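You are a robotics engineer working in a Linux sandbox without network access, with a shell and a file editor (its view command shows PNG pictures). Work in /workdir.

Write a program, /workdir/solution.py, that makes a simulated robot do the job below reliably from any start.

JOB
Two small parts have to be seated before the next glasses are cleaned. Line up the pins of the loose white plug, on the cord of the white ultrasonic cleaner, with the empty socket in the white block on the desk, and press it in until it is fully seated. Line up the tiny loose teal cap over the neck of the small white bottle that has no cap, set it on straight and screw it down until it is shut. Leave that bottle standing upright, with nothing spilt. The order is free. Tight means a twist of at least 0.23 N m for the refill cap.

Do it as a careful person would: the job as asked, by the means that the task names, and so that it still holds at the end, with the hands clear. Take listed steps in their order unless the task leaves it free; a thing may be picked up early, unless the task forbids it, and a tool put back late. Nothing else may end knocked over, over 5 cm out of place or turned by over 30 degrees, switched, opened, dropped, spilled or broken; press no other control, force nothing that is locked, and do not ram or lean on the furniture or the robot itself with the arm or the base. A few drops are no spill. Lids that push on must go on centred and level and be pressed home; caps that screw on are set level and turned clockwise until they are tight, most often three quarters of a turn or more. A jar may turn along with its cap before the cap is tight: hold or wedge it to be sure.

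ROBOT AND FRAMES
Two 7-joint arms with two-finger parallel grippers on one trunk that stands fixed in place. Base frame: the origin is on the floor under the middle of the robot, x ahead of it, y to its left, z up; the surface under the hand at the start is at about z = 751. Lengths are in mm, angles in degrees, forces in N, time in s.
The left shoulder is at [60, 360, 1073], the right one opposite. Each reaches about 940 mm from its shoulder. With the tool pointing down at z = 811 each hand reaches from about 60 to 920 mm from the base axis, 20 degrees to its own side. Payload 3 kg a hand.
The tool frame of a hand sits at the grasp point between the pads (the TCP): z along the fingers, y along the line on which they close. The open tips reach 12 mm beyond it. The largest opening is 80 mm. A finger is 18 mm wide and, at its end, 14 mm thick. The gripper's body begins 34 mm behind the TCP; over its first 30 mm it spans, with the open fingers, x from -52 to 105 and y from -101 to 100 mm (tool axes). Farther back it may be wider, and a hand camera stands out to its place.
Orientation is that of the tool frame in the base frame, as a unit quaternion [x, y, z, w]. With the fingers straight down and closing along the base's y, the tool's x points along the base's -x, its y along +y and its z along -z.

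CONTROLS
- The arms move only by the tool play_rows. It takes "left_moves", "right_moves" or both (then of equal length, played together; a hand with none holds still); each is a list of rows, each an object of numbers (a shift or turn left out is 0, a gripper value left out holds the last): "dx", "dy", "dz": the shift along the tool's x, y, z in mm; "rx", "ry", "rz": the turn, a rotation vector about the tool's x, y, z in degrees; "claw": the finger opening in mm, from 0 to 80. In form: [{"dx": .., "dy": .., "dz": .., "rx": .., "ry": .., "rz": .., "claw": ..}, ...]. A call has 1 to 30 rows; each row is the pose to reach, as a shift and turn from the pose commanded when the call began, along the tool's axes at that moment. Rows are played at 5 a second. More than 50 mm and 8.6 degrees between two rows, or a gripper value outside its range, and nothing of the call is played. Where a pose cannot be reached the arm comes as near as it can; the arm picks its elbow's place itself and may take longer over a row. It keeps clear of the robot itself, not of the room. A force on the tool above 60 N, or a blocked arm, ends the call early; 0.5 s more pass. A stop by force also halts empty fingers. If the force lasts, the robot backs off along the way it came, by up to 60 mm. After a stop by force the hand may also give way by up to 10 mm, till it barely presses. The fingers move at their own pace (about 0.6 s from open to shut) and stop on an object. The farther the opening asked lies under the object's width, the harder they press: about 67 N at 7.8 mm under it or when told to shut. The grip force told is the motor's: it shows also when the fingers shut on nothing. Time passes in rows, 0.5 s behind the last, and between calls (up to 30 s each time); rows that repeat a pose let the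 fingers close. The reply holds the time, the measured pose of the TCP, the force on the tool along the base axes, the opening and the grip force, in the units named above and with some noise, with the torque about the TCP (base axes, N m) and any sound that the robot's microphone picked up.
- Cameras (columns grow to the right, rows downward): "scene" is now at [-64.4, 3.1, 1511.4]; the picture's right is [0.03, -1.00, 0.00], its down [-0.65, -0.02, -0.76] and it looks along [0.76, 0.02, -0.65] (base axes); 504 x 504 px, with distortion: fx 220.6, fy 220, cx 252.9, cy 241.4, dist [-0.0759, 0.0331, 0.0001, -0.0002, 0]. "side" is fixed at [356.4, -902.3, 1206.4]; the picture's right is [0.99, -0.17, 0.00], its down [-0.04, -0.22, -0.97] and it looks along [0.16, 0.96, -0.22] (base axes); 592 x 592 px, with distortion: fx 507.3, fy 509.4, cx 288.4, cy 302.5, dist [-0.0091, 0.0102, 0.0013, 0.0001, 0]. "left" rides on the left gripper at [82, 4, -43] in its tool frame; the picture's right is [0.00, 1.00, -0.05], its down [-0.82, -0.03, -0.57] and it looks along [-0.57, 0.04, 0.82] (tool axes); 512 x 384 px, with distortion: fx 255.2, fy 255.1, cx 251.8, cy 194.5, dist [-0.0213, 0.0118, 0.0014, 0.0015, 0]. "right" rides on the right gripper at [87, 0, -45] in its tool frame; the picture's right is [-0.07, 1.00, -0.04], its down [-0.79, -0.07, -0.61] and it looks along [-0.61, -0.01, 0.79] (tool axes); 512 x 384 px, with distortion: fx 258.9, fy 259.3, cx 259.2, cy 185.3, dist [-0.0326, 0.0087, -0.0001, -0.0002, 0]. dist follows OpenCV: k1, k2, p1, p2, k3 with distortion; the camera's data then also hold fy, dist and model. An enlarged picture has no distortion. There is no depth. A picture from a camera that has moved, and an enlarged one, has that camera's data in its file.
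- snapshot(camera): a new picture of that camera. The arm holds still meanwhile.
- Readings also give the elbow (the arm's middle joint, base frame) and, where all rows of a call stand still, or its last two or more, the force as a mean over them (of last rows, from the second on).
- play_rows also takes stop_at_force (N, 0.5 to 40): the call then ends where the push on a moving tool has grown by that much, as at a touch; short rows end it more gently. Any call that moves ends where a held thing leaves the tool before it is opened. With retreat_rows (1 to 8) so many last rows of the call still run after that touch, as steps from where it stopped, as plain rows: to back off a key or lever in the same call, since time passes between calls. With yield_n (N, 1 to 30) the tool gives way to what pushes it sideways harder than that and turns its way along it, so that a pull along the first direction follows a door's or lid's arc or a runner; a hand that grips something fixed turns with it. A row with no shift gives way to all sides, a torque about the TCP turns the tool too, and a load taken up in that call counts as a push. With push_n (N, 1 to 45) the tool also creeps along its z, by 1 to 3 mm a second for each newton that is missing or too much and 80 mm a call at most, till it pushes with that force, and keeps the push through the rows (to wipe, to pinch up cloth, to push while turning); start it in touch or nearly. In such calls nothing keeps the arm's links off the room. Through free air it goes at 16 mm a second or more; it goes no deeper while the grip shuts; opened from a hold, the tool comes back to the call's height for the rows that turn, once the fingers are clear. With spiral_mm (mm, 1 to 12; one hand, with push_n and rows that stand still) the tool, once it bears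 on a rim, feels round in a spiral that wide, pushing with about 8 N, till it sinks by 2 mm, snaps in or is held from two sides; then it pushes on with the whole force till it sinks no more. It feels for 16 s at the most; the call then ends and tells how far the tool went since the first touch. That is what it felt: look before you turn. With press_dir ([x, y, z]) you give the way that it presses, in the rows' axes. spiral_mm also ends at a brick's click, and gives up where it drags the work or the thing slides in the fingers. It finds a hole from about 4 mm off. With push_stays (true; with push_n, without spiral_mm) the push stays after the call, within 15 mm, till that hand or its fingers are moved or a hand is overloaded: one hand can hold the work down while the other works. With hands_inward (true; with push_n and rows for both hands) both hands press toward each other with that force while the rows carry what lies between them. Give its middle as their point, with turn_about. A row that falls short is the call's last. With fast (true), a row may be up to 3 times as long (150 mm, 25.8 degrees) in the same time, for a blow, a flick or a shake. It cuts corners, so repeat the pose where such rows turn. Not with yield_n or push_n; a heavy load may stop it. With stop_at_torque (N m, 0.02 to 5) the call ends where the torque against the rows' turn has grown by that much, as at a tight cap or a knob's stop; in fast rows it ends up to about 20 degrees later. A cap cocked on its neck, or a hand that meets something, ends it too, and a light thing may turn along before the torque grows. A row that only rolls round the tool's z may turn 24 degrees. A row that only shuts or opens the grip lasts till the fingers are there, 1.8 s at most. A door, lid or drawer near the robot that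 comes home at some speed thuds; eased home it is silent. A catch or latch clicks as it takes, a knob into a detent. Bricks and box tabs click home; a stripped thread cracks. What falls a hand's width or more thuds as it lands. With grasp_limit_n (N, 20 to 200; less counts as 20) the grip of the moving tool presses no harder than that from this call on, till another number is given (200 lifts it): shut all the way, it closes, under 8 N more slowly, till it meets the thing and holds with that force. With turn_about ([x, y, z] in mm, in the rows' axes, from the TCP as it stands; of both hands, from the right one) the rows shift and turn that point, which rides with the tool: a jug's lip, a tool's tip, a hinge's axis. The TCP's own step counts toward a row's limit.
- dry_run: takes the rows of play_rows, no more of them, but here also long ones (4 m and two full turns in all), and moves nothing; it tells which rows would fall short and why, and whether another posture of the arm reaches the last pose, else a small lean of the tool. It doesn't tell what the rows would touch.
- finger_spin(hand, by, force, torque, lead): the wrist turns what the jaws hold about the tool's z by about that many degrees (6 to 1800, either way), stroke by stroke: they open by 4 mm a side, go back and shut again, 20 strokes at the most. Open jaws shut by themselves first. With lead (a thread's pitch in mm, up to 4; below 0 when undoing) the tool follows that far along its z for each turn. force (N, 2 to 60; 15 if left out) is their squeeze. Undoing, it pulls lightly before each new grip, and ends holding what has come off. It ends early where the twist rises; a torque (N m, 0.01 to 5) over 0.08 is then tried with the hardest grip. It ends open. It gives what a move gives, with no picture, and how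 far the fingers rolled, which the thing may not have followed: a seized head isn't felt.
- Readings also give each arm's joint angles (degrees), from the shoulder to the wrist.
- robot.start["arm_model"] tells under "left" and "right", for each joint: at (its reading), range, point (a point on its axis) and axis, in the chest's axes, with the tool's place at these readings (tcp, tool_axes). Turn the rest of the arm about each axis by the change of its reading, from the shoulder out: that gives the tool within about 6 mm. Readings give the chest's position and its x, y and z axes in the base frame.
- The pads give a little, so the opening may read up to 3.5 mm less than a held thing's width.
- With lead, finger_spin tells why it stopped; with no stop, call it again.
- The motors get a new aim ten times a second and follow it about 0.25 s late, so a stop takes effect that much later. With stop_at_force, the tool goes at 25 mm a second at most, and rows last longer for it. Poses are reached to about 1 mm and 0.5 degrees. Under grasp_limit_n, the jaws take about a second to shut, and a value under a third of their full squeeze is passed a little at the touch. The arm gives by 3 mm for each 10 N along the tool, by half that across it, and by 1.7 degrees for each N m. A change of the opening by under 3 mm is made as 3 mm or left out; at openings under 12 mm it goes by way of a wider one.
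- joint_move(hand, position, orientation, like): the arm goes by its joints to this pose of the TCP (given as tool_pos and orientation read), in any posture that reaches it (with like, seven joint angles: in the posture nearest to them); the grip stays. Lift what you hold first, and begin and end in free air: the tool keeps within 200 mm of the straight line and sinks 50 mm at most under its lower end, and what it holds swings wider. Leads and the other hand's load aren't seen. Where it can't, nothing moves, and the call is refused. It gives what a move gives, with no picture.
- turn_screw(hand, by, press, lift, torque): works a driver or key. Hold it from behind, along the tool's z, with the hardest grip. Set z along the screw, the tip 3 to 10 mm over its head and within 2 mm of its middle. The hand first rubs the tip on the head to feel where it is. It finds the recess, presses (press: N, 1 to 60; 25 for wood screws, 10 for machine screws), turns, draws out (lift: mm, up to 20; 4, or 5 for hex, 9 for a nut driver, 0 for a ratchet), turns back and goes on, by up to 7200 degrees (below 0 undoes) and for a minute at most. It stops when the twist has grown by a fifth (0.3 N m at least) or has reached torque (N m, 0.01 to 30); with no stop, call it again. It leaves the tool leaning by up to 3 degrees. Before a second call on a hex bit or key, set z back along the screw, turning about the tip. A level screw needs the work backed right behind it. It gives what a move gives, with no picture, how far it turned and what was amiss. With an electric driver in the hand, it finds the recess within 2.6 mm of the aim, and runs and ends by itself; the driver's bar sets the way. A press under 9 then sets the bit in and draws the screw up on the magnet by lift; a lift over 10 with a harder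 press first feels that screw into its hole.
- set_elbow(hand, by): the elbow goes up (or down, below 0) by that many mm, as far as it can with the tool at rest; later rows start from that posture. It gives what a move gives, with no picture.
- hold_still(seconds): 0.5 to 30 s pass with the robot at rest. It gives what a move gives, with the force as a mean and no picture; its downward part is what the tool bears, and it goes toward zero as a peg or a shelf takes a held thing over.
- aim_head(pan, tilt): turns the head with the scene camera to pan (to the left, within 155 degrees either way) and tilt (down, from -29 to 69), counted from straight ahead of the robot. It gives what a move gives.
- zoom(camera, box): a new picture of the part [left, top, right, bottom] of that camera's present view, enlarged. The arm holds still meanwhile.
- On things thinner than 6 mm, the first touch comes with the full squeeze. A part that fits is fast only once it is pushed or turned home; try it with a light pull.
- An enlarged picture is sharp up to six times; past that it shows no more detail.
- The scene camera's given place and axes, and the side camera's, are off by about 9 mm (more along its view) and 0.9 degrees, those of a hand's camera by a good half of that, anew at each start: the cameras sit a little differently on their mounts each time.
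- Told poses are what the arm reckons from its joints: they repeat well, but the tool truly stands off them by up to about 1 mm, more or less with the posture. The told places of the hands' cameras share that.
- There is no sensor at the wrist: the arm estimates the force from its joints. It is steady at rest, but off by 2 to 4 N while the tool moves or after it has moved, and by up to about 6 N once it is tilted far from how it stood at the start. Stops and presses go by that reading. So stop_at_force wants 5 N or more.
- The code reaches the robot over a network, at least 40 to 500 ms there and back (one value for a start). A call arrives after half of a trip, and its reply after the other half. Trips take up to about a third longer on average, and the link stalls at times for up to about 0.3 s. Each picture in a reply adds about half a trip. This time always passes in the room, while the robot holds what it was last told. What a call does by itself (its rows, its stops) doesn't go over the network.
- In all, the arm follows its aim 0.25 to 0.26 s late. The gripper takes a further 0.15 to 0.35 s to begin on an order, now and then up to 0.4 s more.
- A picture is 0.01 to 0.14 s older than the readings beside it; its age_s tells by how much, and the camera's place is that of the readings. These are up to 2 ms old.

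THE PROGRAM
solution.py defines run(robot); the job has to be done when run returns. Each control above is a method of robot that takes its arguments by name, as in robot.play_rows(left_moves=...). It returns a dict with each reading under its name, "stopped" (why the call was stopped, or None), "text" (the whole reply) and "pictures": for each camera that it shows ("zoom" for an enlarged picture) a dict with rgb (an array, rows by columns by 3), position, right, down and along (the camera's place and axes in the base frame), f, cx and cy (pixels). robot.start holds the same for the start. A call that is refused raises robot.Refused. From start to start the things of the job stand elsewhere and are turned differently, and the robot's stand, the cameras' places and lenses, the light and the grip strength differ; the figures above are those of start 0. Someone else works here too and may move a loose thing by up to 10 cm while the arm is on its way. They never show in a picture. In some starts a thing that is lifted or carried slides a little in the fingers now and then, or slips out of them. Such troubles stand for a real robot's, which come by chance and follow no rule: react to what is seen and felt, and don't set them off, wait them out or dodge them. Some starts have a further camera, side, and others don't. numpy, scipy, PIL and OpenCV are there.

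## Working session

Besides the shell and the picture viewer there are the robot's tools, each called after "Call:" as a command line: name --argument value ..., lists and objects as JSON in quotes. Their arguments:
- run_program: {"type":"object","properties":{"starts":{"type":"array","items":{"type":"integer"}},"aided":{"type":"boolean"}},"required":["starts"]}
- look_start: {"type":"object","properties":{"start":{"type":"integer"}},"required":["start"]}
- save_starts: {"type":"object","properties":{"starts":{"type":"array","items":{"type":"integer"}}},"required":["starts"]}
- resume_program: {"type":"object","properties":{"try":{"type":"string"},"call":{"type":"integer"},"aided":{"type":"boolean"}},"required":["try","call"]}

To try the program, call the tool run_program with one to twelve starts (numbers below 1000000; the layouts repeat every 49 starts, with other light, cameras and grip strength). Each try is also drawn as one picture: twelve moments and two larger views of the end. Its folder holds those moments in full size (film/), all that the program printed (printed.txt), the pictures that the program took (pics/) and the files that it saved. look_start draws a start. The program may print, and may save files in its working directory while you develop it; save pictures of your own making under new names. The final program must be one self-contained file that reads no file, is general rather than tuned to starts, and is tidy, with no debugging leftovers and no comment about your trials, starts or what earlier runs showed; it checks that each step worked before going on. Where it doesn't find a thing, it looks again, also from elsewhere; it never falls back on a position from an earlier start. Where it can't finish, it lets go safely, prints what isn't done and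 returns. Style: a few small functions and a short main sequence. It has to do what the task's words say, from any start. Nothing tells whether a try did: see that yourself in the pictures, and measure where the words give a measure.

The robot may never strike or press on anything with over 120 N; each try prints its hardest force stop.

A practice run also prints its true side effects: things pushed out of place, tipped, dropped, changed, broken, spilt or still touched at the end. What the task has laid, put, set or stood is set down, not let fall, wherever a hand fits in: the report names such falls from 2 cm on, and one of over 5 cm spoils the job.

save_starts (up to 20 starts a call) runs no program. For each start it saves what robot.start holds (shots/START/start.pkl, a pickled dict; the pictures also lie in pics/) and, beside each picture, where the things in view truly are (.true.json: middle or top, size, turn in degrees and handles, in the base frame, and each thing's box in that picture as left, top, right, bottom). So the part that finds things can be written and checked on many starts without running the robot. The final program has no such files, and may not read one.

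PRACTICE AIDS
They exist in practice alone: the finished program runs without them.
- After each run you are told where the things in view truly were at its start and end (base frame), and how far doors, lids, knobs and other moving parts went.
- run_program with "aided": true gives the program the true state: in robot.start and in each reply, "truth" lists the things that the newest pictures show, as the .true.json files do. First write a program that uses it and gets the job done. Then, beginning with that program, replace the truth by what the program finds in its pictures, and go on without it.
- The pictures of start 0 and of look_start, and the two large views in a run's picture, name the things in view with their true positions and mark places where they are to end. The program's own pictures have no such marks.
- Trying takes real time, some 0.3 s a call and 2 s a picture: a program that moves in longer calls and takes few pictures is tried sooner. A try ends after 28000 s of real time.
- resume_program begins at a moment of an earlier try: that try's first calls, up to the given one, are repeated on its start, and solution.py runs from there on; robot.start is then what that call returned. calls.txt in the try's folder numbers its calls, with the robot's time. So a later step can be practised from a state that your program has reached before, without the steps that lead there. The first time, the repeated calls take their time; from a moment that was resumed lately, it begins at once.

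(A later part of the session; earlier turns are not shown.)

```bash
cd /workdir && cat src/d_view.py src/e_fit.py src/f_find.py
```

```text
# ---------------------------------------------------------------- pictures

class View:
    """A picture with its camera."""

    def __init__(self, picture, correction=np.eye(4)):
        self.rgb = cv2.GaussianBlur(np.asarray(picture["rgb"], np.float32), (0, 0), 1)
        axes = np.array([picture[name] for name in ("right", "down", "along")]).T
        self.pose = pose(picture["position"], turn_of(axes)) @ correction
        self.focal, self.middle = picture["f"], np.array([picture["cx"], picture["cy"]])
        self.size = np.array(self.rgb.shape[1::-1])
        self.tones = 3 * self.rgb - 2 * self.rgb.mean(2, keepdims=True)

    def project(self, points):
        local = apply(inverse(self.pose), points)
        return self.middle + self.scale(points)[..., None] * local[..., :2]

    def rays(self, pixels):
        return unit(np.insert(pixels - self.middle, 2, self.focal, -1)) @ self.pose[:3, :3].T

    def on_level(self, pixels, height):
        eye, rays = self.pose[:3, 3], self.rays(pixels)
        return eye + rays * (height - eye[2]) / rays[..., 2:]

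    def scale(self, point):
        """Pixels to the mm at that point."""
        return self.focal / np.maximum(apply(inverse(self.pose), point)[..., 2], 20)

    def disc(self, height, width):
        """A filter kernel of that width in mm, for things at that height in the middle of the picture."""
        size = int(width * self.scale(self.on_level(self.size / 2, height))) | 1
        return cv2.getStructuringElement(cv2.MORPH_ELLIPSE, (size, size))


def circle(radius, height=0.0):
    angles = np.linspace(0, 2 * np.pi, 48, endpoint=False)
    return np.c_[radius * np.cos(angles), radius * np.sin(angles), np.full(48, height)]


def sample(image, pixels):
    return cv2.remap(image, pixels.astype(np.float32), None, cv2.INTER_LINEAR, borderMode=cv2.BORDER_REPLICATE)


def find_holes(view, height):
    """Pixels of the socket's left and right hole: a pair of black dots on a wide, light ground."""
    grey = view.rgb.mean(2)
    ground = cv2.morphologyEx(grey, cv2.MORPH_CLOSE, view.disc(height, 10))
    dark = 0.65 - grey / (ground + 1)
    labels, count = ndimage.label(dark > 0)
    dots = np.reshape(ndimage.center_of_mass(dark, labels, range(1, count + 1)), (-1, 2))[:, ::-1]
    places = view.on_level(dots, height)
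    best, found = 0.45, None
    for pair in np.argwhere(length(places[:, None] - places - (0, 19, 0)) < 6):
        around = places[pair].mean(0) + np.r_[circle(3), circle(19)][:, ::-1]
        light = sample(grey, view.project(around[None]))
        contrast = (light.min() - sample(grey, dots[None, pair]).max()) / (light.max() + 10)
        if contrast > best:
            best, found = contrast, dots[pair]
    return found


def calibrate(sights, desk):
    """From sights of the holes (camera, view, pixels): the desk frame and how each camera really sits."""
    spreads = {"scene": [5, 5, 11, 0.6, 0.6, 0.6], "left": [3, 3, 7, 0.3, 0.3, 0.3], "right": [3, 3, 7, 0.3, 0.3, 0.3]}

    def unpack(x):
        errors = x[4:].reshape(3, 6) * list(spreads.values())
        return desk @ pose(x[:3], x[3] * UP), dict(zip(spreads, pose(errors[:, :3], errors[:, 3:])))

    def misses(x):
        frame, corrections = unpack(x)
        holes, found = apply(frame, [(0, 9.5, 80), (0, -9.5, 80)]), [x[4:]]
        for camera, view, pixels in sights:
            local = apply(inverse(view.pose @ corrections[camera]), holes)
            a, b = (pixels - view.middle) * local[:, 2:] / view.focal - local[:, :2]
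            found += [(a + b) / 0.8, (a - b) * view.scale(holes[0]) / 0.15]
        return np.concatenate(found)

    calibrate.n = len(sights)  # DEBUG
    return unpack(least_squares(misses, np.zeros(22), loss="soft_l1", f_scale=2).x)


# ---------------------------------------------------------------- shapes and their outlines

def turned(*profile):
    """Points of a body of revolution, from pairs of radius and height."""
    return np.concatenate([circle(*ring) for ring in profile])


def rounded_box(size, radius):
    ball = unit(np.array(list(itertools.product((-1, -0.4, -0.01, 0.01, 0.4, 1), repeat=3))))
    return np.sign(ball) * (np.array(size) / 2 - radius) + radius * ball


# A shape is a list of convex parts. The origin is under the cap and the bottle, and in the plug's middle.
CAP = [turned((12.2, 0), (12.2, 14), (11.4, 15.2))]
BOTTLE = [turned((19.5, 0), (22.1, 2.6), (22.1, 75.5), (19, 84.3), (9.7, 91)), turned((9.7, 90), (9.7, 104))]
PLUG = [rounded_box((35, 39, 23), 4), apply(pose(2 * UP, (90, 0, 0)), turned((5.2, 18.5), (5.2, 34))),
        *(turned((2.3, -11), (2.3, -29), (1.1, -31)) + (x, 0, 0) for x in (-9.5, 9.5))]


def outline(shape, place, view):
    """Points on the shape's silhouette, their pixels, and the outward directions there in the picture."""
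    points, normals, hulls = [], [], []
    for part in shape:
        part = apply(place, part)
        ring = cv2.convexHull(view.project(part).astype(np.float32), returnPoints=False)[:, 0]
        corners = part[np.r_[ring, ring[0]]]
        pixels = view.project(corners)
        sides = np.diff(pixels, axis=0)
        outward = unit(sides[:, ::-1] * (1, -1))
        run = np.r_[0, length(sides).cumsum()]
        stops = np.arange(0, run[-1], view.scale(place[:3, 3]))
        points.append(np.array([np.interp(stops, run, values) for values in corners.T]).T)
        normals.append(outward[np.searchsorted(run, stops, "right") - 1])
        hulls.append((outward, (outward * pixels[1:]).sum(1)))
    points, normals = np.concatenate(points), np.concatenate(normals)
    pixels = view.project(points)
    shown = ((pixels > 5) & (pixels < view.size - 5)).all(1)
    for outward, levels in hulls:
        shown &= (pixels @ outward.T - levels).max(1) > -0.1
    return points[shown], pixels[shown], normals[shown]


def edges(shape, place, view, reach):
    """For each outline point: how a change of pose moves it, the way to the nearby edge, its blur and its strength."""
    points, pixels, normals = outline(shape, place, view)
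    if not len(points):
        return np.zeros((0, 9))
    ways, scale = np.linspace(-reach, reach, 31), view.scale(points)[:, None]
    line = pixels[:, None] + (ways * scale)[..., None] * normals[:, None]
    ahead, behind = (sample(view.tones, line + side * normals[:, None]) for side in (1.5, -1.5))
    change = length(ahead - behind) / (length(ahead + behind).mean(1, keepdims=True) + 100)
    odds = (change * np.exp(-(ways / reach) ** 2) + 1e-4) ** 4
    odds /= odds.sum(1, keepdims=True)
    way = odds @ ways
    rays = view.rays(pixels) @ view.pose[:3, :3]
    across = np.c_[normals, -(normals * rays[:, :2]).sum(1) / rays[:, 2]] @ view.pose[:3, :3].T @ place[:3, :3]
    swing = np.radians(np.cross(apply(inverse(place), points), across))
    return np.c_[across, swing, way, odds @ ways ** 2 - way ** 2, np.tanh(change.max(1) / 0.04) ** 2]


def fit(shape, place, views, freedom, reaches=(8, 6, 4, 3, 2, 1.5, 1, 1, 0.7)):
    """Move the shape till its outline lies on edges. Gives the share of it that does, and the pose.

    freedom tells how far it may shift along and turn about each of its axes in one round.
    """
    for reach in reaches:
        found = np.concatenate([edges(shape, place, view, reach) for view in views])
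        J, (way, blur, strength) = found[:, :6] * freedom, found[:, 6:].T
        weighted = J.T * strength / (blur + way ** 2 + (reach / 3) ** 2) / 5
        step = np.linalg.solve(weighted @ J + np.eye(6), weighted @ way) * freedom
        place = place @ pose(step[:3], step[3:])
    return Fit((strength * (abs(way) < reach / 2)).sum() / (len(way) + 1), place)


def best_fit(fits):
    return max(fits, key=lambda found: found.share)


def standouts(view, feet, colour, radius, height):
    """The three of these feet on which a cylinder of that size best stands out by its colour."""
    signal = np.log(view.rgb + 25) @ np.float32(colour)
    away = unit((feet - view.pose[:3, 3]) * (1, 1, 0))[:, None]
    axis, across = feet[:, None] + np.outer(np.linspace(0, height, 8), UP), np.cross(away, UP)

    def contrast(points, outward):
        inside, outside = (sample(signal, view.project(points + r * outward)) for r in (radius - 5, radius + 5))
        return np.tanh((inside - outside) / 0.15)

    sides = np.minimum(contrast(axis, across), contrast(axis, -across))
    votes = np.c_[sides, contrast(axis[:, :1], -away), contrast(axis[:, -1:], away)].sum(1)
    for _ in range(3):
        best = feet[votes.argmax()]
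        votes[length(feet - best) < 50] = -np.inf
        yield best


# ---------------------------------------------------------------- finding things

def survey(cell):
    """Find the socket, and with it the desk frame and the true seats of the cameras."""
    for arm in cell.arms:
        arm.move(arm.rest)
    height = 751 + 80
    for pan, y in ((0, -170), (-20, -400), (10, 100)):
        cell.turn_head(pan, 45)
        view = cell.view((870, y, height), 260)
        holes = find_holes(view, height)
        if holes is not None:
            break
    else:
        raise Failed("the socket was not found")
    sights = [("scene", view, holes)]
    cell.room.desk = pose(view.on_level(holes, height).mean(0) - 80 * UP)
    cell.room.boxes["unknown"] = [(-620, -80, 0), (-220, 600, 110)]
    for arm in (cell.right, cell.left):
        for side, slope, distance, roll in ((180, 35, 400, 180), (180, 22, 250, 180), (205, 35, 260, 260),
                                            (155, 35, 260, 100), (180, 45, 230, 20)):
            target = cell.room.at(0, 0, 80)
            if arm.aim(target, side, slope, distance, (roll, roll - 30, roll + 30)):
                view = arm.view(target, 70)
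                holes = find_holes(view, target[2])
                if holes is not None:
                    sights.append((arm.side, view, holes))
                    cell.room.desk, corrections = calibrate(sights, cell.room.desk)
        arm.park()
        if sum(sight[0] == arm.side for sight in sights) < 2:
            raise Failed("the socket could not be seen from near by")
    cell.corrections = corrections
    cell.turn_head(0, 45)


def spots(cell, low, high, *looks):
    """Where a thing may stand in a part of the desk, with the camera that shows it: the head's, then a hand's."""
    feet = apply(cell.room.desk, np.mgrid[low[0]:high[0]:4, low[1]:high[1]:4, :1].reshape(3, -1).T)
    cell.park()
    for camera, side in ((cell, None), (cell.right, 250), (cell.right, 130)):
        if side is None or camera.aim(feet.mean(0), side, 60, 480):
            for foot in standouts(camera.view(feet.mean(0), (high[1] - low[1]) / 2), feet, *looks):
                yield camera, foot


def measure(camera, shape, foot, rise=4):
    """The fit of an upright thing that stands near that point; rise is how far its height may be off."""
    height = shape[-1][:, 2].max()
    view = camera.view(foot + height / 2 * UP, 35 + height / 2.5)
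    place = fit(shape, pose(foot), [view], (8, 8, 0, 0, 0, 0), (18, 14, 10, 7, 5)).place
    return fit(shape, place, [view], (4, 4, rise, 0, 0, 0), (4, 3, 2, 1.5, 1.5, 1.2, 1.2, 1.2))


def find_bottle(cell):
    """The foot of the bottle that stands in front of the cleaner, and whether the cap is on it."""
    for name in ("unknown", "bottle"):
        cell.room.boxes.pop(name, None)
    for camera, foot in spots(cell, (-630, -100), (-210, 610), WHITE, 22, 76):
        share, place = measure(camera, BOTTLE, foot, rise=0)
        if share > 0.65:
            foot = place[:3, 3]
            cell.room.note_bottle(foot)
            view = camera.view(foot + 90 * UP, 60)
            top, body = np.log(sample(view.rgb, view.project(foot + np.outer((104, 50), UP))[None])[0] + 25) @ TEAL
            return foot, top - body > 0.15
    raise Failed("no standing bottle was found")


def fit_cap(views, middle):
    """The pose of the loose cap, whichever way up it lies. Its open end shows a rim around a hollow."""
    guesses = [pose(middle, spin * UP) @ pose(turn=(tip, 0, 0)) for spin, tip in ((0, 0), (0, 90), (60, 90), (120, 90))]
    share, cap = best_fit(fit(CAP, guess @ pose(-7.6 * UP), views, (5, 5, 5, 10, 10, 0), (14, 10, 7, 5, 4, 3, 2, 1.5, 1.5, 1.5))
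                          for guess in guesses)
    ends = (cap, cap @ pose(15.2 * UP, (180, 0, 0)))
    view, k = min(itertools.product(views, (0, 1)), key=lambda pair: unit(pair[0].pose[:3, 3] - middle) @ ends[pair[1]][:3, 2])
    rings = sample(view.rgb[..., 1], view.project(apply(ends[k], [circle(radius) for radius in (7, 9.5, 10.5, 11.5)])))
    fit_cap.hollow = np.median(rings[0] / rings.max(0))  # DEBUG
    return Fit(share, ends[k] if np.median(rings[0] / rings.max(0)) < 0.87 else ends[1 - k])


def find_cap(cell):
    arm = cell.right
    for _, foot in spots(cell, (-630, -200), (-100, 610), TEAL, 12, 15):
        place = foot + 9 * UP
        views = [arm.view(place, 40) for side in (235, 180, 125) if arm.aim(place, side, 45, 260)]
        if len(views) > 1:
            share, cap = fit_cap(views, place)
            if share > 0.7:
                return cap
    raise Failed("the cap was not found")


def confirm(arm, shape, foot, slack):
    """The exact foot of a thing, by a look from the hand just before it is touched."""
    share, place = measure(arm, shape, foot)
    if share < 0.6 or length(place[:3, 3] - foot) > slack:
        raise Failed("a thing is no longer where it was seen")
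    return place[:3, 3]


def whiteness(view):
    """A picture in which the plug and its cord stand out from the mat, its print and the desk."""
    return np.log(view.rgb + 0.4 * view.rgb.mean()) @ np.float32((0.55, 1, -0.55))


def cord_votes(view, height, hidden):
    """For each pixel, from -1 to 1, how much it looks like a part of the cord or may hide one."""
    vote = np.tanh(cv2.morphologyEx(whiteness(view), cv2.MORPH_TOPHAT, view.disc(height, 16)) / 0.12 - 0.8)
    for part in hidden:
        cv2.fillConvexPoly(vote, cv2.convexHull(np.int32(view.project(part))), 0.5)
    vote[[0, -1]] = vote[:, [0, -1]] = 0
    return vote


def trace_cord(room, views, plug=None):
    """The cord's course from the plug, or else from the cleaner, by a beam search in steps of 10 mm."""
    outlet = room.at(*CORD_OUTLET)
    if plug is None:
        cords, hidden = RNG.normal(outlet, (10, 10, 2), (800, 1, 3)) + [(-3, 9, 0), (0, 0, 0)], []
    else:
        cords, hidden = apply(plug, [[(0, -24, 2), (0, -34, 2)]]), [apply(plug, PLUG[0] * 1.1)]
    votes, scores = [cord_votes(view, room.desk[2, 3] + 50, hidden) for view in views], np.zeros(len(cords))
    for rest in range(CORD_LENGTH, 0, -10):
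        parents = RNG.integers(len(cords), size=30000)
        last = unit(cords[parents, -1] - cords[parents, -2])
        ahead = unit(RNG.normal(last, 0.35))
        points = cords[parents, -1:] + ahead[:, None] * [[3.3], [6.7], [10]]
        tips, height = points[:, -1], points[:, -1, 2] - room.desk[2, 3]
        scores = scores[parents] - 3 * length(ahead - last) ** 2 - 7 * length(ahead - last) ** 6
        scores -= np.maximum(-height, height / 300) + 4 * room.at_block(tips)
        if hidden:
            scores -= np.maximum(0, length(tips - outlet) - rest - 50) + np.maximum(0, 19 - length(tips - plug[:3, 3]))
        for vote, view in zip(votes, views):
            pixels = view.project(cords)
            fresh = (length(pixels[:, :-3] - pixels[:, -1:]) > 7 * view.scale(cords[:, -1:])).all(1)
            scores += np.minimum(sample(vote, view.project(points)).min(1), fresh[parents]) * 4 / len(views)
        order = np.argsort(-scores)
        keep = order[np.sort(np.unique(tips[order] // 4 @ (1, 1e3, 1e6), return_index=True)[1])[:800]]
        cords, scores = np.concatenate([cords[parents[keep]], tips[keep, None]], 1), scores[keep]
    trace_cord.score = scores[0]  # DEBUG
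    return ndimage.gaussian_filter1d(ndimage.zoom(cords[0], (3, 1), order=1), 2, axis=0, mode="nearest")


def spot_plug(room, views):
    """About where the plug is: the white lump to which the cord leads from the cleaner."""
    end = trace_cord(room, views)[-4]
    places = RNG.normal((*end[:2], room.desk[2, 3] + 25), (40, 40, 5), (9000, 3))
    votes = -(length(places - end) / 130) ** 2 - room.at_block(places)
    for view in views:
        rings = (view.project(places[:, None] + circle(radius) @ view.pose[:3, :3].T) for radius in (9, 36))
        inside, around = (np.sort(sample(whiteness(view), ring)) for ring in rings)
        votes += np.tanh((inside[:, 16] - around[:, 32]) / 0.2) / len(views)
    return places[votes.argmax()]


def fit_plug(room, views, middle):
    """The pose of the plug that lies near that point, whichever way round."""
    def rated(guess):
        share, place = fit(PLUG, guess, views, (5, 5, 5, 10, 10, 10), (6, 5, 4, 3, 2, 1.5, 1.2))
        lowest = apply(place, np.concatenate(PLUG))[:, 2].min() - room.desk[2, 3] - 1
        return Fit(share + place[2, 2] / 50 - max(0, abs(lowest) - 4) / 60, place)

    if len(views) < 2:
        raise Failed("the plug could not be seen from two sides")
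    guesses = pose(RNG.normal(middle, 4, (50, 3)), RNG.normal(0, 90, (50, 3)))
    best = best_fit(fit(PLUG[:1], guess, views, (5, 5, 5, 12, 12, 12), (16, 12, 10, 8, 6, 5, 4, 3, 3)) for guess in guesses)
    flips = pose(turn=Rotation.create_group("O").as_rotvec(degrees=True))
    for changes in (flips, pose(RNG.normal(0, 2, (16, 3)), RNG.normal(0, 12, (16, 3))), flips):
        best = best_fit(rated(guess) for guess in (best.place, *best.place @ changes))
    fit_plug.last = best  # DEBUG
    if best.share < 0.7:
        raise Failed("the plug was not found")
    return best.place


def find_plug(cell):
    """The pose of the loose plug, and the course of its cord from there."""
    arm, room = cell.right, cell.room
    cell.park()
    middle, swing = room.at(-130, 150, 40), RNG.normal(0, 30 * cell.variety)
    near, wide = [], [cell.view(middle, 240)]
    wide += [arm.view(middle, 220) for side in (135, 240) if arm.aim(middle, side + swing, 40, 430)]
    place = spot_plug(room, wide)
    for side, slope in ((250, 45), (190, 75), (185, 40), (125, 50)):
        if arm.aim(place, side + swing, slope, 300):
            near.append(arm.view(place, 70))
            wide.append(arm.view((2 * place + room.at(*CORD_OUTLET)) / 3, 200))
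    closer = spot_plug(room, wide)
    plug = fit_plug(room, near, closer if length(closer - place) < 70 else place)
    return plug, trace_cord(room, wide, plug)
```

```bash
cd /workdir && cat src/h_plug.py
```

```text
# ---------------------------------------------------------------- the plug

def seat_of(room):
    """The plug's pose in the socket, with its cord hanging down."""
    return room.desk @ pose((-11.5, 0, 80), (0, 0, -90)) @ pose(turn=(90, 0, 0))


def about(point, turn):
    """The motion that turns things about a point, by a rotation vector."""
    return pose(point, turn) @ pose(-point)


def coil(hand, cord):
    """The turn of an upright hand at that place that would take the coils out of the cord: its writhe, undone."""
    far = np.outer(np.geomspace(3, 3000, 150), UP)
    line = np.r_[hand + far[::-1], np.linspace(hand, cord[0] + 20 * UP, 10)[:-1],
                 cord + np.linspace(20 * UP, 0, len(cord)), cord[-1] - far]
    steps, apart = np.gradient(line, axis=0), line[:, None] - line
    return -np.degrees(((np.cross(steps[:, None], steps) * apart).sum(2) / (length(apart) ** 3 + 1)).sum() / 2)


def unwinding(room, plug, cord, beside):
    """The turn about the vertical that undoes the cord's coils and points it at the robot.

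    beside tells where the hand comes down, as the cord may arch right over the plug.
    """
    turns = np.arange(-720, 721, 360) - bearing(plug[:3, 1] @ room.desk[:3, :3])
    return turns[abs(turns - coil(apply(plug, (beside, 0, 0)), cord)).argmin()]


def way_in(grasp, aside=0):
    """Poses that bring the hand down beside a grasp and then over to it, so that a finger pushes the cord away."""
    return [grasp @ pose((0, aside, -100)), grasp @ pose((0, aside, -32)), grasp]


def hindrance(arm, grasp, cord, claw):
    """How badly the hand gets into the cord, or its fingertips into other things, on the way to a grasp."""
    gap, height = arm.cell.room.clearance(apply(grasp, [[(0, side * (claw / 2 + 7), 2) for side in (1, -1)]]), 11, ())
    swept = np.concatenate([apply(inverse(grasp), cord) + back * UP for back in range(0, 100, 6)])
    centres, radii = arm.kin.hand_spheres(claw)
    depths = (radii + 5 - cdist(swept, centres)).reshape(17, -1).max(1)
    return depths.clip(0).sum() / (claw - 12) + max(0, 4 - gap[0], 6 - height[0])


def sidesteps(grasp, cord):
    """How far to either side of a grasp the hand has to come down, for the cord never to get between its fingers."""
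    x, y, z = apply(inverse(grasp), cord[12:]).T
    passing, reach = (abs(x) < 11) & (z < 12), PLUG_CLAW / 2 + 14
    if (abs(y[passing & (z > -26)]) < reach - 3).any():
        return set()
    free = [aside for aside in range(-24, 25, 4) if (abs(y[passing & (z <= -26)] - aside) > reach + 3).all()]
    return {min(side, key=abs) for side in ([a for a in free if a <= 0], [a for a in free if a >= 0]) if side}


def side_grasps(plug, slants):
    """Ways to take the plug by its sides: tool pose, the plug's pose in the hand, and merit.

    The closing fingers swivel the plug square to them, but they do not roll it.
    """
    level = np.clip(np.degrees(np.arctan(plug[2, 0] / plug[2, 2])), -22, 22)
    for swivel, roll in itertools.product((0, 12, -12, 22, -22), {0, level * (abs(level) > 10)}):
        for slant, way_round in itertools.product(slants, (1, -1)):
            grip = pose(turn=(0, roll, 0)) @ tool_pose((0, 0, 0), 90 * way_round, -slant * way_round) @ pose(-7 * UP)
            yield about(plug[:3, 3], swivel * UP) @ plug @ grip, inverse(grip), -(abs(swivel) / 25 + abs(roll) / 16) ** 2


def end_grasps(plug):
    """The same for taking it by its ends, with a finger's tip or edge next to the cord."""
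    face = np.mgrid[-13:14, :1, -7:8].reshape(3, -1).T
    for slant, way_round, back in itertools.product(range(0, 360, 12), (0, 180), ((0, 0, -19.5), (16, 0, -10), (-16, 0, -10))):
        grip = tool_pose(2 * UP, way_round, slant) @ pose(back)
        covered = (abs(apply(inverse(grip), face)[:, ::2] - (0, 3)) < 9).all(1).sum()
        if covered > 25:
            yield plug @ grip, inverse(grip), covered / 40 - 3.5


def reaches(cell, grasps, plug, cord):
    """For those of the grasps that keep clear of the cord: the way in, the plug's pose in the hand, merit and unwinding."""
    turns = {side: unwinding(cell.room, plug, cord, 20 * side) for side in (-1, 0, 1)}
    for grasp, held, merit in grasps:
        if grasp[2, 2] < 0 and cell.right.hand_gaps([[grasp]], PLUG_CLAW)[0] > 3:
            for aside in sidesteps(grasp, cord):
                way = way_in(grasp, aside)
                yield (way, held, merit - hindrance(cell.right, grasp, cord, PLUG_CLAW) - (aside / 14) ** 2,
                       turns[np.sign(round(apply(inverse(plug) @ way[1], -20 * UP)[0] / 24))])


def shows_pins(arm, held):
    """Whether the hand's camera sees the pins of a plug held like that."""
    return unit(apply(inverse(held), arm.mount[:3, 3]))[2] < 0.5


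def elbow_room(room, spot):
    """The merit of a spot in the desk frame, by its distance from the bottle."""
    return min(0, length(np.subtract(spot, room.boxes["bottle"][0])) - 170) / 30


def twirl(room, grasp, places, turn):
    """Poses of the upright hand at these places of the desk frame, turning evenly on the way."""
    headings = heading_of(grasp) + np.linspace(0, turn, len(places))
    return pose(apply(room.desk, places), np.outer(headings, UP)) * (1, -1, -1, 1)


def swings(room, grasp, turn):
    """Ways, with their merits, to turn the hand over the open desk. A cord still coiled bears no pull.

    A wide turn to the right can also be spared, by drawing the coil up and out into a twist.
    """
    here = (inverse(room.desk) @ grasp)[:3, 3] * (1, 1, 0)
    for spot, early, short in itertools.product(SWING_SPOTS, (0, 0.5, 1), (0, 40, 80)):
        places = np.linspace(here + early * (spot - here), spot, 4)
        pull = max(0, length(places[0] - CORD_OUTLET) - length(here - CORD_OUTLET))
        yield (twirl(room, grasp, places + 85 * UP, turn - np.clip(turn, -short, short)),
               elbow_room(room, spot) - pull / 30 - short / 200 - abs(turn) / 400)
    if turn < -120:
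        places = (-220, 150, 100), (-225, 165, 300), (-215, 75, 245), (-170, 10, 170)
        yield twirl(room, grasp, places, turn + 360), elbow_room(room, (-220, 150, 0)) - 2


def plan_carrying(cell, ways, beside=(None,)):
    """A plan that takes the plug in one of these ways, swings it round over the open desk and brings it to the socket."""
    routes, merits = [], []
    for way, held, merit, turn in ways:
        ends = [seat_of(cell.room) @ pose(out * UP) @ inverse(held) for out in (50, 11)]
        merit += shows_pins(cell.right, held) / 3 - 2 * (ends[0][2, 2] + 0.65) ** 2
        for swing, ease in swings(cell.room, standing(way[2] @ held) @ inverse(held), turn):
            routes.append([*way, shifted(way[2], 20 * UP), *swing, *ends])
            merits.append(merit + ease)
    return cell.right.choose(routes, 44, merits, margin=20, least=3, beside=beside)


def plan_plugging(cell, plug, cord):
    """A plan that brings the plug straight from the desk to the socket, or None."""
    return plan_carrying(cell, reaches(cell, side_grasps(plug, range(10, 70, 8)), plug, cord))


def plan_holding(cell, plug):
    """A plan for the left hand to hold the plug across both pins, or None."""
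    slants, tips = np.tile(np.arange(0, 61, 12), 2), plug @ pose(-26 * UP, (0, 180, 0))
    grasps = [tips @ tool_pose((0, 0, 0), *angles) @ pose(-4 * UP) for angles in zip(np.repeat((90, -90), 6), slants)]
    return cell.left.choose([way_in(grasp) for grasp in grasps], PINS_CLAW, -(slants / 72) ** 2, least=5)


def plan_retaking(cell, plug, turn, beside=None):
    """A plan that brings the plug from the left hand to the socket, or None."""
    ways = [(way_in(plug @ grip), held, 0, turn) for grip, held, merit in side_grasps(np.eye(4), range(26, 60, 8)) if not merit]
    return plan_carrying(cell, ways, [beside] * 3 + [cell.left.kin.zero])


def plan_giving(cell, ways, offer, heading, beside):
    """A plan that brings the plug from the desk up to the left hand and draws back, or None."""
    routes, merits, (hand, radii) = [], [], cell.right.kin.hand_spheres(PLUG_CLAW)
    for way, held, merit, turn in ways:
        away, _, holding = way_in(offer @ inverse(held))
        if len(routes) < 500 and cell.right.apart(apply(holding, hand), radii, beside) > 8:
            for swing, ease in swings(cell.room, way[2], turn + heading):
                routes.append([*way, shifted(way[2], 20 * UP), *swing, holding, away])
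                merits.append(merit + ease)
    return cell.right.choose(routes, 44, merits, margin=20, least=3, beside=[None] * 9 + [beside])


def plan_handing(cell, plug, cord):
    """Where the right hand can hold the plug up for the left, with the plans for both; or None."""
    ways = reaches(cell, (*side_grasps(plug, range(0, 360, 10)), *end_grasps(plug)), plug, cord)
    ways, found = sorted(ways, key=lambda way: -way[2]), []
    for spot, (heading, pitch, roll) in itertools.product(OFFER_SPOTS, OFFERS):
        offer = cell.room.desk @ pose(spot, (heading - 90) * UP) @ pose(turn=(pitch, 0, 0)) @ pose((0, 30, 0), (0, roll, 0))
        twist = roll - bearing((plug[2, 2], -plug[2, 0]))
        hold = plan_holding(cell, offer)
        take = hold and plan_retaking(cell, offer, -heading, hold.postures[-1])
        if give := take and plan_giving(cell, ways, offer, heading, hold.postures[-1]):
            found.append(Handing(give.worth + hold.worth + take.worth - 4.5 - (twist / 75) ** 4, offer, -heading, give, hold))
        DBG.append((heading, pitch, roll, [p and round(float(p.worth), 1) for p in (hold, take, give)]))  # DEBUG
    return best_plan(found)


def standing(plug):
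    """The plug's pose when it stands on its pins and its cord, at the same place."""
    return pose(plug[:3, 3], (bearing(plug[:3, 1]) - 90) * UP) @ pose(turn=(22, 0, 0))


def way_down(room, rest, held):
    """Poses that set the held plug on the desk, turned like rest and under it, and take the hand away."""
    put = shifted(rest, (room.desk[2, 3] + 1 - apply(rest, np.concatenate(PLUG))[:, 2].min()) * UP) @ inverse(held)
    put[2, 3] = max(put[2, 3], room.desk[2, 3] + 15)
    return [shifted(put, 15 * UP), put, put @ pose(-75 * UP)]


def resting_places(room, plug, cord):
    """Poses on the open desk that the springy cord will put up with, and their merits.

    They lie on an arc round the cleaner, with the plug turned a little out of its coil and its pins down.
    """
    turn, moved = min(unwinding(room, plug, cord, beside) for beside in (-15, 15)), []
    for arc in range(-70, 50, 12):
        left, right = np.clip(turn - arc - 225, 0, 70), np.clip(turn - arc + 200, -40, 0)
        place = about(cord[-1], arc * UP) @ about(cord[72], left * UP) @ about(cord[5], right * UP) @ plug
        spot, wound = (inverse(room.desk) @ place)[:3, 3], max(0, turn - arc - left - 240)
        moved.append((place, elbow_room(room, spot) - (length(spot - (-190, 100, 25)) / 80) ** 2 - wound / 20))
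    for place, merit in sorted(moved, key=lambda pair: -pair[1])[:3]:
        upright = standing(place)
        for rest in (*between(place, upright, (0, 0.3, 0.6, 1)), *upright @ pose(turn=np.outer((-40, -20, 20), (1, 0, 0)))):
            yield rest, merit - length(turn_of(inverse(upright) @ rest)) / 20


def plan_shifting(cell, plug, cord):
    """A plan that lays the plug where it is easier to take, or None."""
    places, routes, merits = list(resting_places(cell.room, plug, cord)), [], []
    for way, held, merit, _ in reaches(cell, (*side_grasps(plug, range(0, 360, 10)), *end_grasps(plug)), plug, cord):
        for rest, room_there in places:
            routes.append([*way, shifted(way[2], 15 * UP), *way_down(cell.room, rest, held)])
            merits.append(merit + room_there)
    return best_plan(arm.choose(routes, PLUG_CLAW, merits, margin=20, least=3) for arm in cell.arms)


def plan_dragging(cell, cord):
    """A plan that draws the plug by its cord, in an arc round the cleaner, out to the open desk, or None."""
    outlet, routes, merits = cell.room.at(*CORD_OUTLET), [], []
    arc = bearing(cell.room.at(-195, 100, 0) - outlet) - bearing(cord[0] - outlet)
    for k, skew, way_round, lean in itertools.product(range(12, 70, 6), (0, 20, -20), (0, 180), range(-50, 51, 10)):
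        grasp = tool_pose(cord[k], bearing(cord[k + 3] - cord[k - 3]) + skew + way_round, lean)
        rise = max(0, cell.room.desk[2, 3] + 4.5 - apply(grasp, [(9, 0, 12), (-9, 0, 12)])[:, 2].min())
        drawn = [about(outlet, arc * share * UP) @ shifted(grasp, rise * UP) for share in (0, 1 / 3, 2 / 3, 1)]
        routes.append([drawn[0] @ pose(-75 * UP), *drawn, drawn[-1] @ pose(-75 * UP)])
        merits.append(-hindrance(cell.right, drawn[0], cord, CORD_CLAW) - k / 50 - abs(skew) / 40 - rise / 4)
    return best_plan(arm.choose(routes, CORD_CLAW, merits, margin=20, least=3) for arm in cell.arms)
```

```bash
cd /workdir && cat src/i_plugging.py; cat dev/aid.py
```

```text
def reach_for_plug(plan, plug):
    """Follow the plan as far as its grasp, looking at the plug twice on the way in case it has moved."""
    _, arm, route, _ = begin([plan])
    arm.grip(PLUG_CLAW)
    seen = plug
    for stops in ([route[1], route[2] @ pose(-32 * UP)], [route[2]]):
        share, seen = fit(PLUG, seen, [arm.view(seen[:3, 3], 55)], (3, 3, 1, 4, 4, 4), (10, 7, 5, 4, 3, 2, 1.5, 1.5))
        moved = (seen @ inverse(plug) @ route[2] - route[2])[:3, 3] * (1, 1, 0)
        log('  confirm plug', round(share,2), (seen - plug)[:3, 3], turn_of(inverse(plug) @ seen))  # DEBUG
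        if share < 0.55 or length(moved) > 15:
            arm.move(route[0], 15)
            raise Failed("the plug is no longer where it was seen")
        for stop in stops:
            arm.approach(shifted(stop, moved))


def take_plug(arm, plug):
    """Close the fingers on the plug. Where they jam askew on its corners, turn them a little nearer to square."""
    arm.grip(0)
    if arm.read("finger_gap") > PLUG_WIDTH + 4:
        skew = (bearing(plug[:3, 1]) - heading_of(arm.tool) + 45) % 90 - 45
        arm.grip(PLUG_CLAW)
        arm.approach(about(arm.tool[:3, 3], 9 * np.sign(skew) * UP) @ arm.tool)
    arm.take(PLUG_WIDTH)


def shift_plug(plan, plug):
    """Lay the plug elsewhere, and let it go little by little so that its cord does not fling it."""
    _, arm, route, _ = plan
    reach_for_plug(plan, plug)
    try:
        take_plug(arm, plug)
        arm.put_down(route[3:-1])
        for claw in np.arange(arm.read("finger_gap"), PLUG_CLAW, 3.5)[1:]:
            arm.grip(claw)
    finally:
        arm.withdraw(PLUG_CLAW + 6, 75)


def drag_plug(plan):
    _, arm, route, _ = begin([plan])
    arm.grip(CORD_CLAW)
    arm.approach(route[1])
    try:
        arm.take(CORD_WIDTH, 30)
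        arm.carry(route[2:-1])
    finally:
        arm.withdraw(CORD_CLAW, 75)


def plug_in_hand(arm, held):
    """The plug's pose in the hand, by a look whether it has tipped or slid. A roll shows only by the pins."""
    view, pins = arm.view((arm.tool @ held)[:3, 3], 42), shows_pins(arm, held)
    guesses = [shifted(arm.tool, -slide * UP) @ pose(turn=(0, tip, 0)) @ held @ pose(turn=(0, roll, 0))
               for slide, tip, roll in itertools.product((0, 10, 20), (0, 15, -15), {0, 14 * pins, -14 * pins})]
    share, seen = best_fit(fit(PLUG, guess, [view], (0.5, 3, 3, 5, 4 * pins, 1), (6, 5, 4, 3, 2, 1.5, 1.2, 1))
                           for guess in guesses)
    plug = arm.tool @ held; d = inverse(plug) @ seen; log('  in hand', round(share,2), d[:3, 3], turn_of(d)); store('hand', view=pack(view), plug=plug, seen=seen, truth=tr().get(PN[0]), gap=arm.read('finger_gap'), tool=arm.tool)  # DEBUG
    if share < 0.62:
        raise Failed("the plug has slid in the fingers")
    return inverse(arm.tool) @ seen if share > 0.78 else held


def enter_socket(arm, held, seat):
    """Bring the pins of the held plug into the holes, far enough for it to stay there.

    A spiral search ends at full depth, so it is only used where the forearm has room for that.
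    """
    outs, inward = np.array([4, 8, 11, 14]), -seat[:3, 2]

    def gap():
        return (inverse(seat) @ arm.tool @ held)[2, 3]

    for _ in range(3):
        held = plug_in_hand(arm, held)
        routes = [seat @ pose(np.outer((50, 27, out), UP)) @ inverse(held) for out in outs]
        plan = arm.choose(routes, 44, -outs / 2, least=4, floor=-6, seeds=())
        if not plan:
            raise Failed("the plug has turned in the fingers")
        ready, near, home = plan.route
        deepest, _ = arm.kin.solve(plan.postures[-1:], routes[0][-1])
        log('  enter', (inverse(seat) @ home @ held)[2, 3].round(), deepest.round(), arm.clearance(deepest, 44, ["block"]))  # DEBUG
        arm.settle(near)
        show(arm, '  near', PN + ['socket'])  # DEBUG
        arm.move(home, 2, stop_at_force=8)
        show(arm, '  touch %.1f' % gap(), PN)  # DEBUG
        if gap() > 13.5 and arm.clearance(deepest, 44, skip=["block"])[0] > 4:
            arm.press(inward, 15, spiral_mm=5)
            show(arm, '  spiral %.1f' % gap(), PN)  # DEBUG
        arm.move(shifted(arm.tool, max(0, (home - arm.tool)[:3, 3] @ inward) * inward), 2, stop_at_force=15)
        show(arm, '  in %.1f' % gap(), PN)  # DEBUG
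        if gap() < 15 and arm.holds():
            return
        arm.carry([ready])
    raise Failed("the pins did not find the holes")


def let_go(arm):
    """Take the hand away from the plug. If it alone holds the plug, it first sets that down on the open desk."""
    if arm.holds(slack=40) and not arm.other.holds():
        routes = [[arm.tool, *(tool_pose(arm.cell.room.at(x, y, z), heading, lean) for z in (120, 15))]
                  for (x, y, _), heading, lean in itertools.product(SWING_SPOTS, range(0, 360, 30), (0, 30, -30))]
        merits = [-length(turn_of(inverse(now) @ above)) / 60 for now, above, _ in routes]
        with contextlib.suppress(Failed):
            arm.other.park()
            _, above, down = sure(arm.choose(routes, PLUG_CLAW, merits, seeds=())).route
            arm.move(above, 15)
            arm.put_down([down])
    arm.withdraw(PLUG_CLAW + 4, 100)


def insert_plug(plan, plug):
    """Carry the plug to the socket and leave it sticking there."""
    _, arm, route, _ = plan
    seat = seat_of(arm.cell.room)
    reach_for_plug(plan, plug)
    try:
        take_plug(arm, plug)
        if arm.other.holds():
            let_go(arm.other)
            arm.other.park()
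        arm.carry(route[3:-1])
        enter_socket(arm, inverse(route[-2]) @ seat @ pose(50 * UP), seat)
    except TROUBLES:
        let_go(arm)
        raise
    arm.withdraw(PLUG_CLAW, 70)


def plug_aloft(holder, plug):
    """The true pose of the plug that is held up between the hands, by a look from each."""
    def rated(slide, tip):
        guess = shifted(about(holder.tool[:3, 3], tip * holder.tool[:3, 1]) @ plug, -slide * UP)
        share, place = fit(PLUG, guess, views, (3, 3, 3, 5, 5, 5), (10, 7, 5, 4, 3, 2, 1.5, 1.5))
        return Fit(share - length(turn_of(inverse(plug) @ place)) / 200, place)

    views = [arm.view(plug[:3, 3], 55) for arm in holder.cell.arms]
    share, seen = best_fit(rated(*change) for change in itertools.product((0, 12), (0, 20, -20)))
    d = inverse(plug) @ seen; T = tr().get(PN[0]); log('  aloft', round(share, 2), d[:3, 3], turn_of(d), T and (T['centre'] - apply(seen, -9.5 * UP), T['tilt'], int(np.degrees(np.arccos(seen[2, 2]))))); store('aloft', views=[pack(v) for v in views], plug=plug, seen=seen, truth=T)  # DEBUG
    if share < 0.45:
        raise Failed("the plug has slid in the fingers")
    return seen


def hand_over(handing, plug):
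    """Let the left hand hold the plug by its pins, for the right to take it as the socket needs it; and stick it in."""
    _, offer, turn, give, hold = handing
    right, left = give.arm, hold.arm
    reach_for_plug(give, plug)
    try:
        take_plug(right, plug)
        right.carry(give.route[3:-1])
        hold = plan_holding(left.cell, offer) or hold
        left.grip(PINS_CLAW)
        left.travel(hold.postures[0])
        for stop in hold.route[1:]:
            plug = plug_aloft(right, offer)
            left.approach(plug @ inverse(offer) @ stop)
        left.take(PINS_WIDTH)
    except TROUBLES:
        let_go(left)
        raise
    finally:
        let_go(right)
    try:
        plug = plug_aloft(left, plug)
        insert_plug(sure(plan_retaking(left.cell, plug, turn)), plug)
    except TROUBLES:
        let_go(left)
        raise


def bring_plug(cell):
    """Lay the plug where it can be taken to the socket, if need be, and stick it in. Each round settles for less."""
    for bar in (-1.5, -3, -4.5, -6):
        plug, cord = find_plug(cell)
        cell.right.park()
        direct = plan_plugging(cell, plug, cord)
        if direct and direct.worth > bar:
            return insert_plug(direct, plug)
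        handing = plan_handing(cell, plug, cord)
        if handing and handing.worth > bar:
            return hand_over(handing, plug)
        shift = plan_shifting(cell, plug, cord)
        if shift and shift.worth > 3 * bar:
            shift_plug(shift, plug)
        elif drag := plan_dragging(cell, cord):
            drag_plug(drag)
    raise Failed("the plug could not be laid within reach")


def press_plug(cell):
    """Press the plug home with the tips of the shut fingers, in small steps till it has snapped in."""
    room, routes, merits = cell.room, [], []
    inward = room.desk[:3, 0]
    for lean, heading, way_round in itertools.product((85, 75, 65), (0, 15, -15, 30), (1, -1)):
        tip = room.desk @ tool_pose((-23, 0, 80), heading + 90 - 90 * way_round, lean * way_round) @ pose(-12 * UP)
        routes.append([shifted(tip, ahead * inward) for ahead in (-60, 1)])
        merits.append(-((90 - lean) / 20) ** 2 - (heading / 20) ** 2 + way_round / 4)
    _, arm, route, _ = begin([arm.choose(routes, 0, merits, margin=20, least=3) for arm in cell.arms])
    log('  press with', arm.side, brief(route[0])); gap = lambda: (route[1] - arm.tool)[:3, 3] @ inward - 3  # DEBUG
    arm.grip(0, 20)
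    try:
        arm.move(shifted(route[1], -16 * inward), 3, stop_at_force=6)
        show(arm, '  touch %.1f' % gap(), PN)  # DEBUG
        for _ in range(50):
            stopped = arm.play([pose(1.3 * inward @ arm.tool[:3, :3])])
            show(arm, '  press %.1f' % gap(), PN)  # DEBUG
            if stopped or -arm.read("wrist_force") @ inward > (30 if "snap" in cell.sounds else 50):
                return
            if (arm.tool - route[1])[:3, 3] @ inward > 4:
                raise Failed("the plug is not in the socket")
    finally:
        arm.move(route[0], 10)
        show(arm, '  after', PN + ['socket'])  # DEBUG
        arm.grip(80)


def socket_is_empty(cell):
    cell.park()
    holes = cell.room.at(0, 0, 80)
    return find_holes(cell.view(holes, 70), holes[2]) is not None


def plug_in(cell):
    find_bottle(cell)
    if socket_is_empty(cell):
        cell.sounds = ""
        cell.room.boxes.pop("cord", None)
        bring_plug(cell)
    press_plug(cell)
    cell.room.boxes["cord"] = [(-165, 110, 0), (-60, 290, 90)]
    if "snap" not in cell.sounds or socket_is_empty(cell):
        raise Failed("the plug did not go home")


import pickle, time, traceback
np.set_printoptions(precision=2,suppress=True,linewidth=220)
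LOG=open('log.txt','w'); CALLS=open('long.txt','w'); DATA={}; CELL=[]; DEPTH=[0]
def log(*a):
    print(*a,file=LOG,flush=True); print(*a,file=CALLS,flush=True)
def tr(cell=None): return {k:v[-1] for k,v in DATA.get('truth',{}).items()}
def brief(x):
    if isinstance(x,Handing): return 'Plan(%.2f h) %s'%(x.worth,brief(x.offer))
    if isinstance(x,Fit): return 'Fit(%.2f %s)'%(x.share,brief(x.place))
    if isinstance(x,Plan): return 'Plan(%.2f %s %s %s)'%(x.worth,x.arm.side,x.postures[0].round(),brief(x.route[-1]))
    if isinstance(x,np.ndarray) and x.shape==(4,4): return '%s z%s h%.0f'%(x[:3,3].round(1),x[:3,2].round(2),heading_of(x))
    if isinstance(x,np.ndarray) and x.size>12: return 'arr%s'%(x.shape,)
    if isinstance(x,tuple): return ' | '.join(map(brief,x))
    if isinstance(x,float): return '%.2f'%x
    return str(x)
def show(arm,tag,names=()):
    o=arm.cell.state;T=tr();h=arm.side
    log(tag,o['time'],o[h+'_tool_pos'],'F',o[h+'_wrist_force'],'gap',o[h+'_finger_gap'],*[(T[n]['centre'],T[n]['yaw'],T[n]['tilt']) for n in names if n in T])
def pack(v): return dict(rgb=cv2.imencode('.png',v.raw)[1],position=v.pose[:3,3],right=v.pose[:3,0],down=v.pose[:3,1],along=v.pose[:3,2],f=v.focal,cx=v.middle[0],cy=v.middle[1])
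def dump(): pickle.dump(DATA,open('data.pkl','wb'))
class Spy:
    def __init__(s,r): s.r=r; s.start=r.start; s.Refused=r.Refused; s.note(r.start); s.n=0
    def note(s,o):
        for t in o.get('truth',[]):
            if t['name']=='refill cap' and t['centre'][1]>380 and t['centre'][2]>800: continue
            DATA.setdefault('truth',{}).setdefault(t['name'],[]).append(t)
        return o
    def __getattr__(s,n):
        def call(**k):
            s.n+=1
            try: o=s.note(getattr(s.r,n)(**k))
            except s.Refused as e:
                log('REFUSED',s.n,n,e,np.round(k.get('like',0)),np.round(k.get('position',0)),'from',CELL and 'hand' in k and CELL[0].state[k['hand']+'_joint angles']); raise
            h=k.get('hand') or ('left' if 'left_moves' in k else 'right' if 'right_moves' in k else None)
            if h:
                extra=[l[:200] for l in o['text'].split('\n') if not l.startswith(('left_','right_','chest','head','time','right joints','left joints','stops so far'))]
                line=('   #%d'%s.n,n[:5],h[0],o['time'],o[h+'_tool_pos'],'F',o[h+'_wrist_force'],'Tz',o['left_ft_torque'][2],o['right_ft_torque'][2],'gap',o[h+'_finger_gap'],o[h+'_grasp_force'],np.round(o[h+'_joint angles']),{a:b for a,b in k.items() if a in('push_n','stop_at_force','spiral_mm')} or '',extra or '')
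                (log if (extra and n=='play_rows' and 'stop_at_force' not in k) or (o['stopped'] and n!='play_rows') else lambda *a:print(*a,file=CALLS,flush=True))(*line)
            else: print('   #%d'%s.n,n,k.get('camera',''),file=CALLS)
            return o
        return call
_vi=View.__init__
def _v(s,p,*a): _vi(s,p,*a); s.raw=np.asarray(p['rgb'],np.uint8)
View.__init__=_v
_ci=Cell.__init__
def _c(s,r): _ci(s,Spy(r)); CELL[:]=[s]
Cell.__init__=_c
def trace(name,note=None,owner=None):
    f=getattr(owner,name) if owner else globals().get(name)
    if f is None: return
    def g(*a,**k):
        t=time.process_time()
        try: r=f(*a,**k)
        except Failed as e: log('#%d'%CELL[0].robot.n,name,'FAILED',e); raise
        log('#%d'%CELL[0].robot.n,name,brief(r) if r is not None else '',(note(r,*a,**k) or '') if note else '','(%.0fs)'%(time.process_time()-t) if time.process_time()-t>5 else ''); return r
    g.__name__=name
    setattr(owner,name,g) if owner else globals().__setitem__(name,g)
def store(tag,**k): DATA.setdefault(tag,[]).append(k)
def _sv(r,cell):
    DATA['desk']=cell.room.desk; DATA['corr']=cell.corrections
    return 'socket %s yaw %.1f '%(cell.room.at(11,0,80).round(1),turn_of(cell.room.desk)[2]-90)+' '.join(str(np.r_[c[:3,3],turn_of(c)].round(1)) for c in cell.corrections.values())+' n=%d'%calibrate.n
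trace('survey',_sv)
trace('measure',lambda r,c,s,f,**k:('cap' if s is CAP else 'bottle')+' '+getattr(c,'side','scene'))
trace('fit_plug',lambda r,room,v,c:store('fit_plug',views=[pack(x) for x in v],middle=c,r=tuple(fit_plug.last)) or 'share %.2f n%d sc %.0f'%(fit_plug.last.share,len(v),getattr(trace_cord,'score',0)))
trace('spot_plug',lambda r,room,v:store('cord' if len(v)>3 else 'cord0',views=[pack(x) for x in v],place=r,boxes=dict(room.boxes),score=trace_cord.score))
trace('find_plug',lambda r,cell:DATA['cord'][-1].update(plug=r[0],r=r[1]))
trace('hook',lambda r,arm,held,mouth,h,t:'held %s turn %d depth %.1f'%(brief(held),t,(arm.tool@held)[2,3]-mouth[2]))
trace('stroke',lambda r,arm,*a:'%s gap %s F %s'%(arm.tool[:3,3].round(1),a[1],arm.other.read('wrist_force')))
for n in ('set_cap','plan_screwing','screw_cap'): trace(n)
def attempt(f,*a):
    try: f(*a); return True
    except Failed as e: log('failed',e)
    except Exception: log(traceback.format_exc())
    finally: dump()
trace('fit_cap',lambda r,v,m:store('fit_cap',views=[pack(x) for x in v],middle=m,r=tuple(r),truth=tr().get('refill cap')) or 'hollow %.2f'%fit_cap.hollow)
def _pd(p,cell,plug,cord,*a):
    if not p: return 'NONE'
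    G=p.route[2]; sw=np.diff(np.unwrap([heading_of(T) for T in p.route],period=360)).sum()
    w=38; PLAY=14; up=len(p.route)>8 and (p.route[-1]@inverse(G)@plug)[2,1]<0; g=inverse(plug)@G
    return '{%s%s l%.0f r%.0f h%.1f a%.0f w%.0f}'%('SLV' if w<20 else 'side' if abs(G[:3,1]@plug[:3,0])>.7 else 'END','^'*int(up)+'H'*int(p.route[5][2,3]>950),np.degrees(np.arccos(-G[2,2])),np.degrees(np.arctan2(-g[0,2],-g[2,2])),hindrance(p.arm,G,cord,w+PLAY),(inverse(G)@p.route[1])[1,3],sw)
trace('plan_plugging',_pd); trace('plan_shifting',_pd); trace('plan_stretching',_pd)
for n in ('rearrange_cap','plan_dragging','shift_plug','drag_plug','insert_plug','press_plug','socket_is_empty','find_bottle'): trace(n)
PN=['ultrasonic cleaner plug']
def resumed(robot,desk,corr):
    class R:
        start=dict(robot.start); Refused=robot.Refused
        def __getattr__(s,n): return getattr(robot,n)
    R.start['pictures']={}
    for c in ('scene','left','right'):
        o=robot.snapshot(camera=c); p=dict(R.start['pictures'],**o['pictures']); R.start.update(o); R.start['pictures']=p
    cell=Cell(R()); DATA['desk']=cell.room.desk=np.array(desk); DATA['corr']={k:np.array(v) for k,v in corr.items()}; cell.corrections={k:np.array(v) for k,v in corr.items()}
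    return cell
def finish(cell):
    if cell.room.desk is not None: cell.view(cell.room.at(-200,180,40),380)
    U=DATA.get('truth',{}).get('ultrasonic cleaner')
    if U: log('CLEANER moved',np.subtract(U[-1]['centre'],U[0]['centre']))
    log('END',cell.state['time']); dump()
    cell.do('aim_head',pan=120,tilt=0)
@contextlib.contextmanager
def watch(cell,plan,side=112,slope=25):
    """debug: the left camera watches every move of the right arm"""
    L=cell.left; rest=L.rest; mv=Arm.move
    def m(s,*a,**k):
        r=mv(s,*a,**k)
        if s is cell.right and length((s.tool-DATA.get('wl',0))[:3,3])>21:
            DATA['wl']=s.tool
            v=L.view((s.tool[:3,3]*3+cell.room.at(*CORD_OUTLET))/4,150); store('watch',view=pack(v),n=cell.robot.n); U=DATA['truth']['ultrasonic cleaner']
            log('   watch',cell.robot.n,apply(inverse(cell.room.desk),s.tool[:3,3]).round(),np.subtract(U[-1]['centre'],U[0]['centre']))
        return r
    if plan.arm is cell.right and L.aim(cell.room.at(-130,100,60),side,slope,560): L.rest=L.tool; Arm.move=m
    try: yield
    finally: Arm.move=mv; L.rest=rest
trace('plan_handing',lambda h,cell,plug,cord:h and '%s hold %.1f'%(_pd(h.give,cell,plug,cord),h.hold.worth)); trace('hand_over')
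DBG=[]
```

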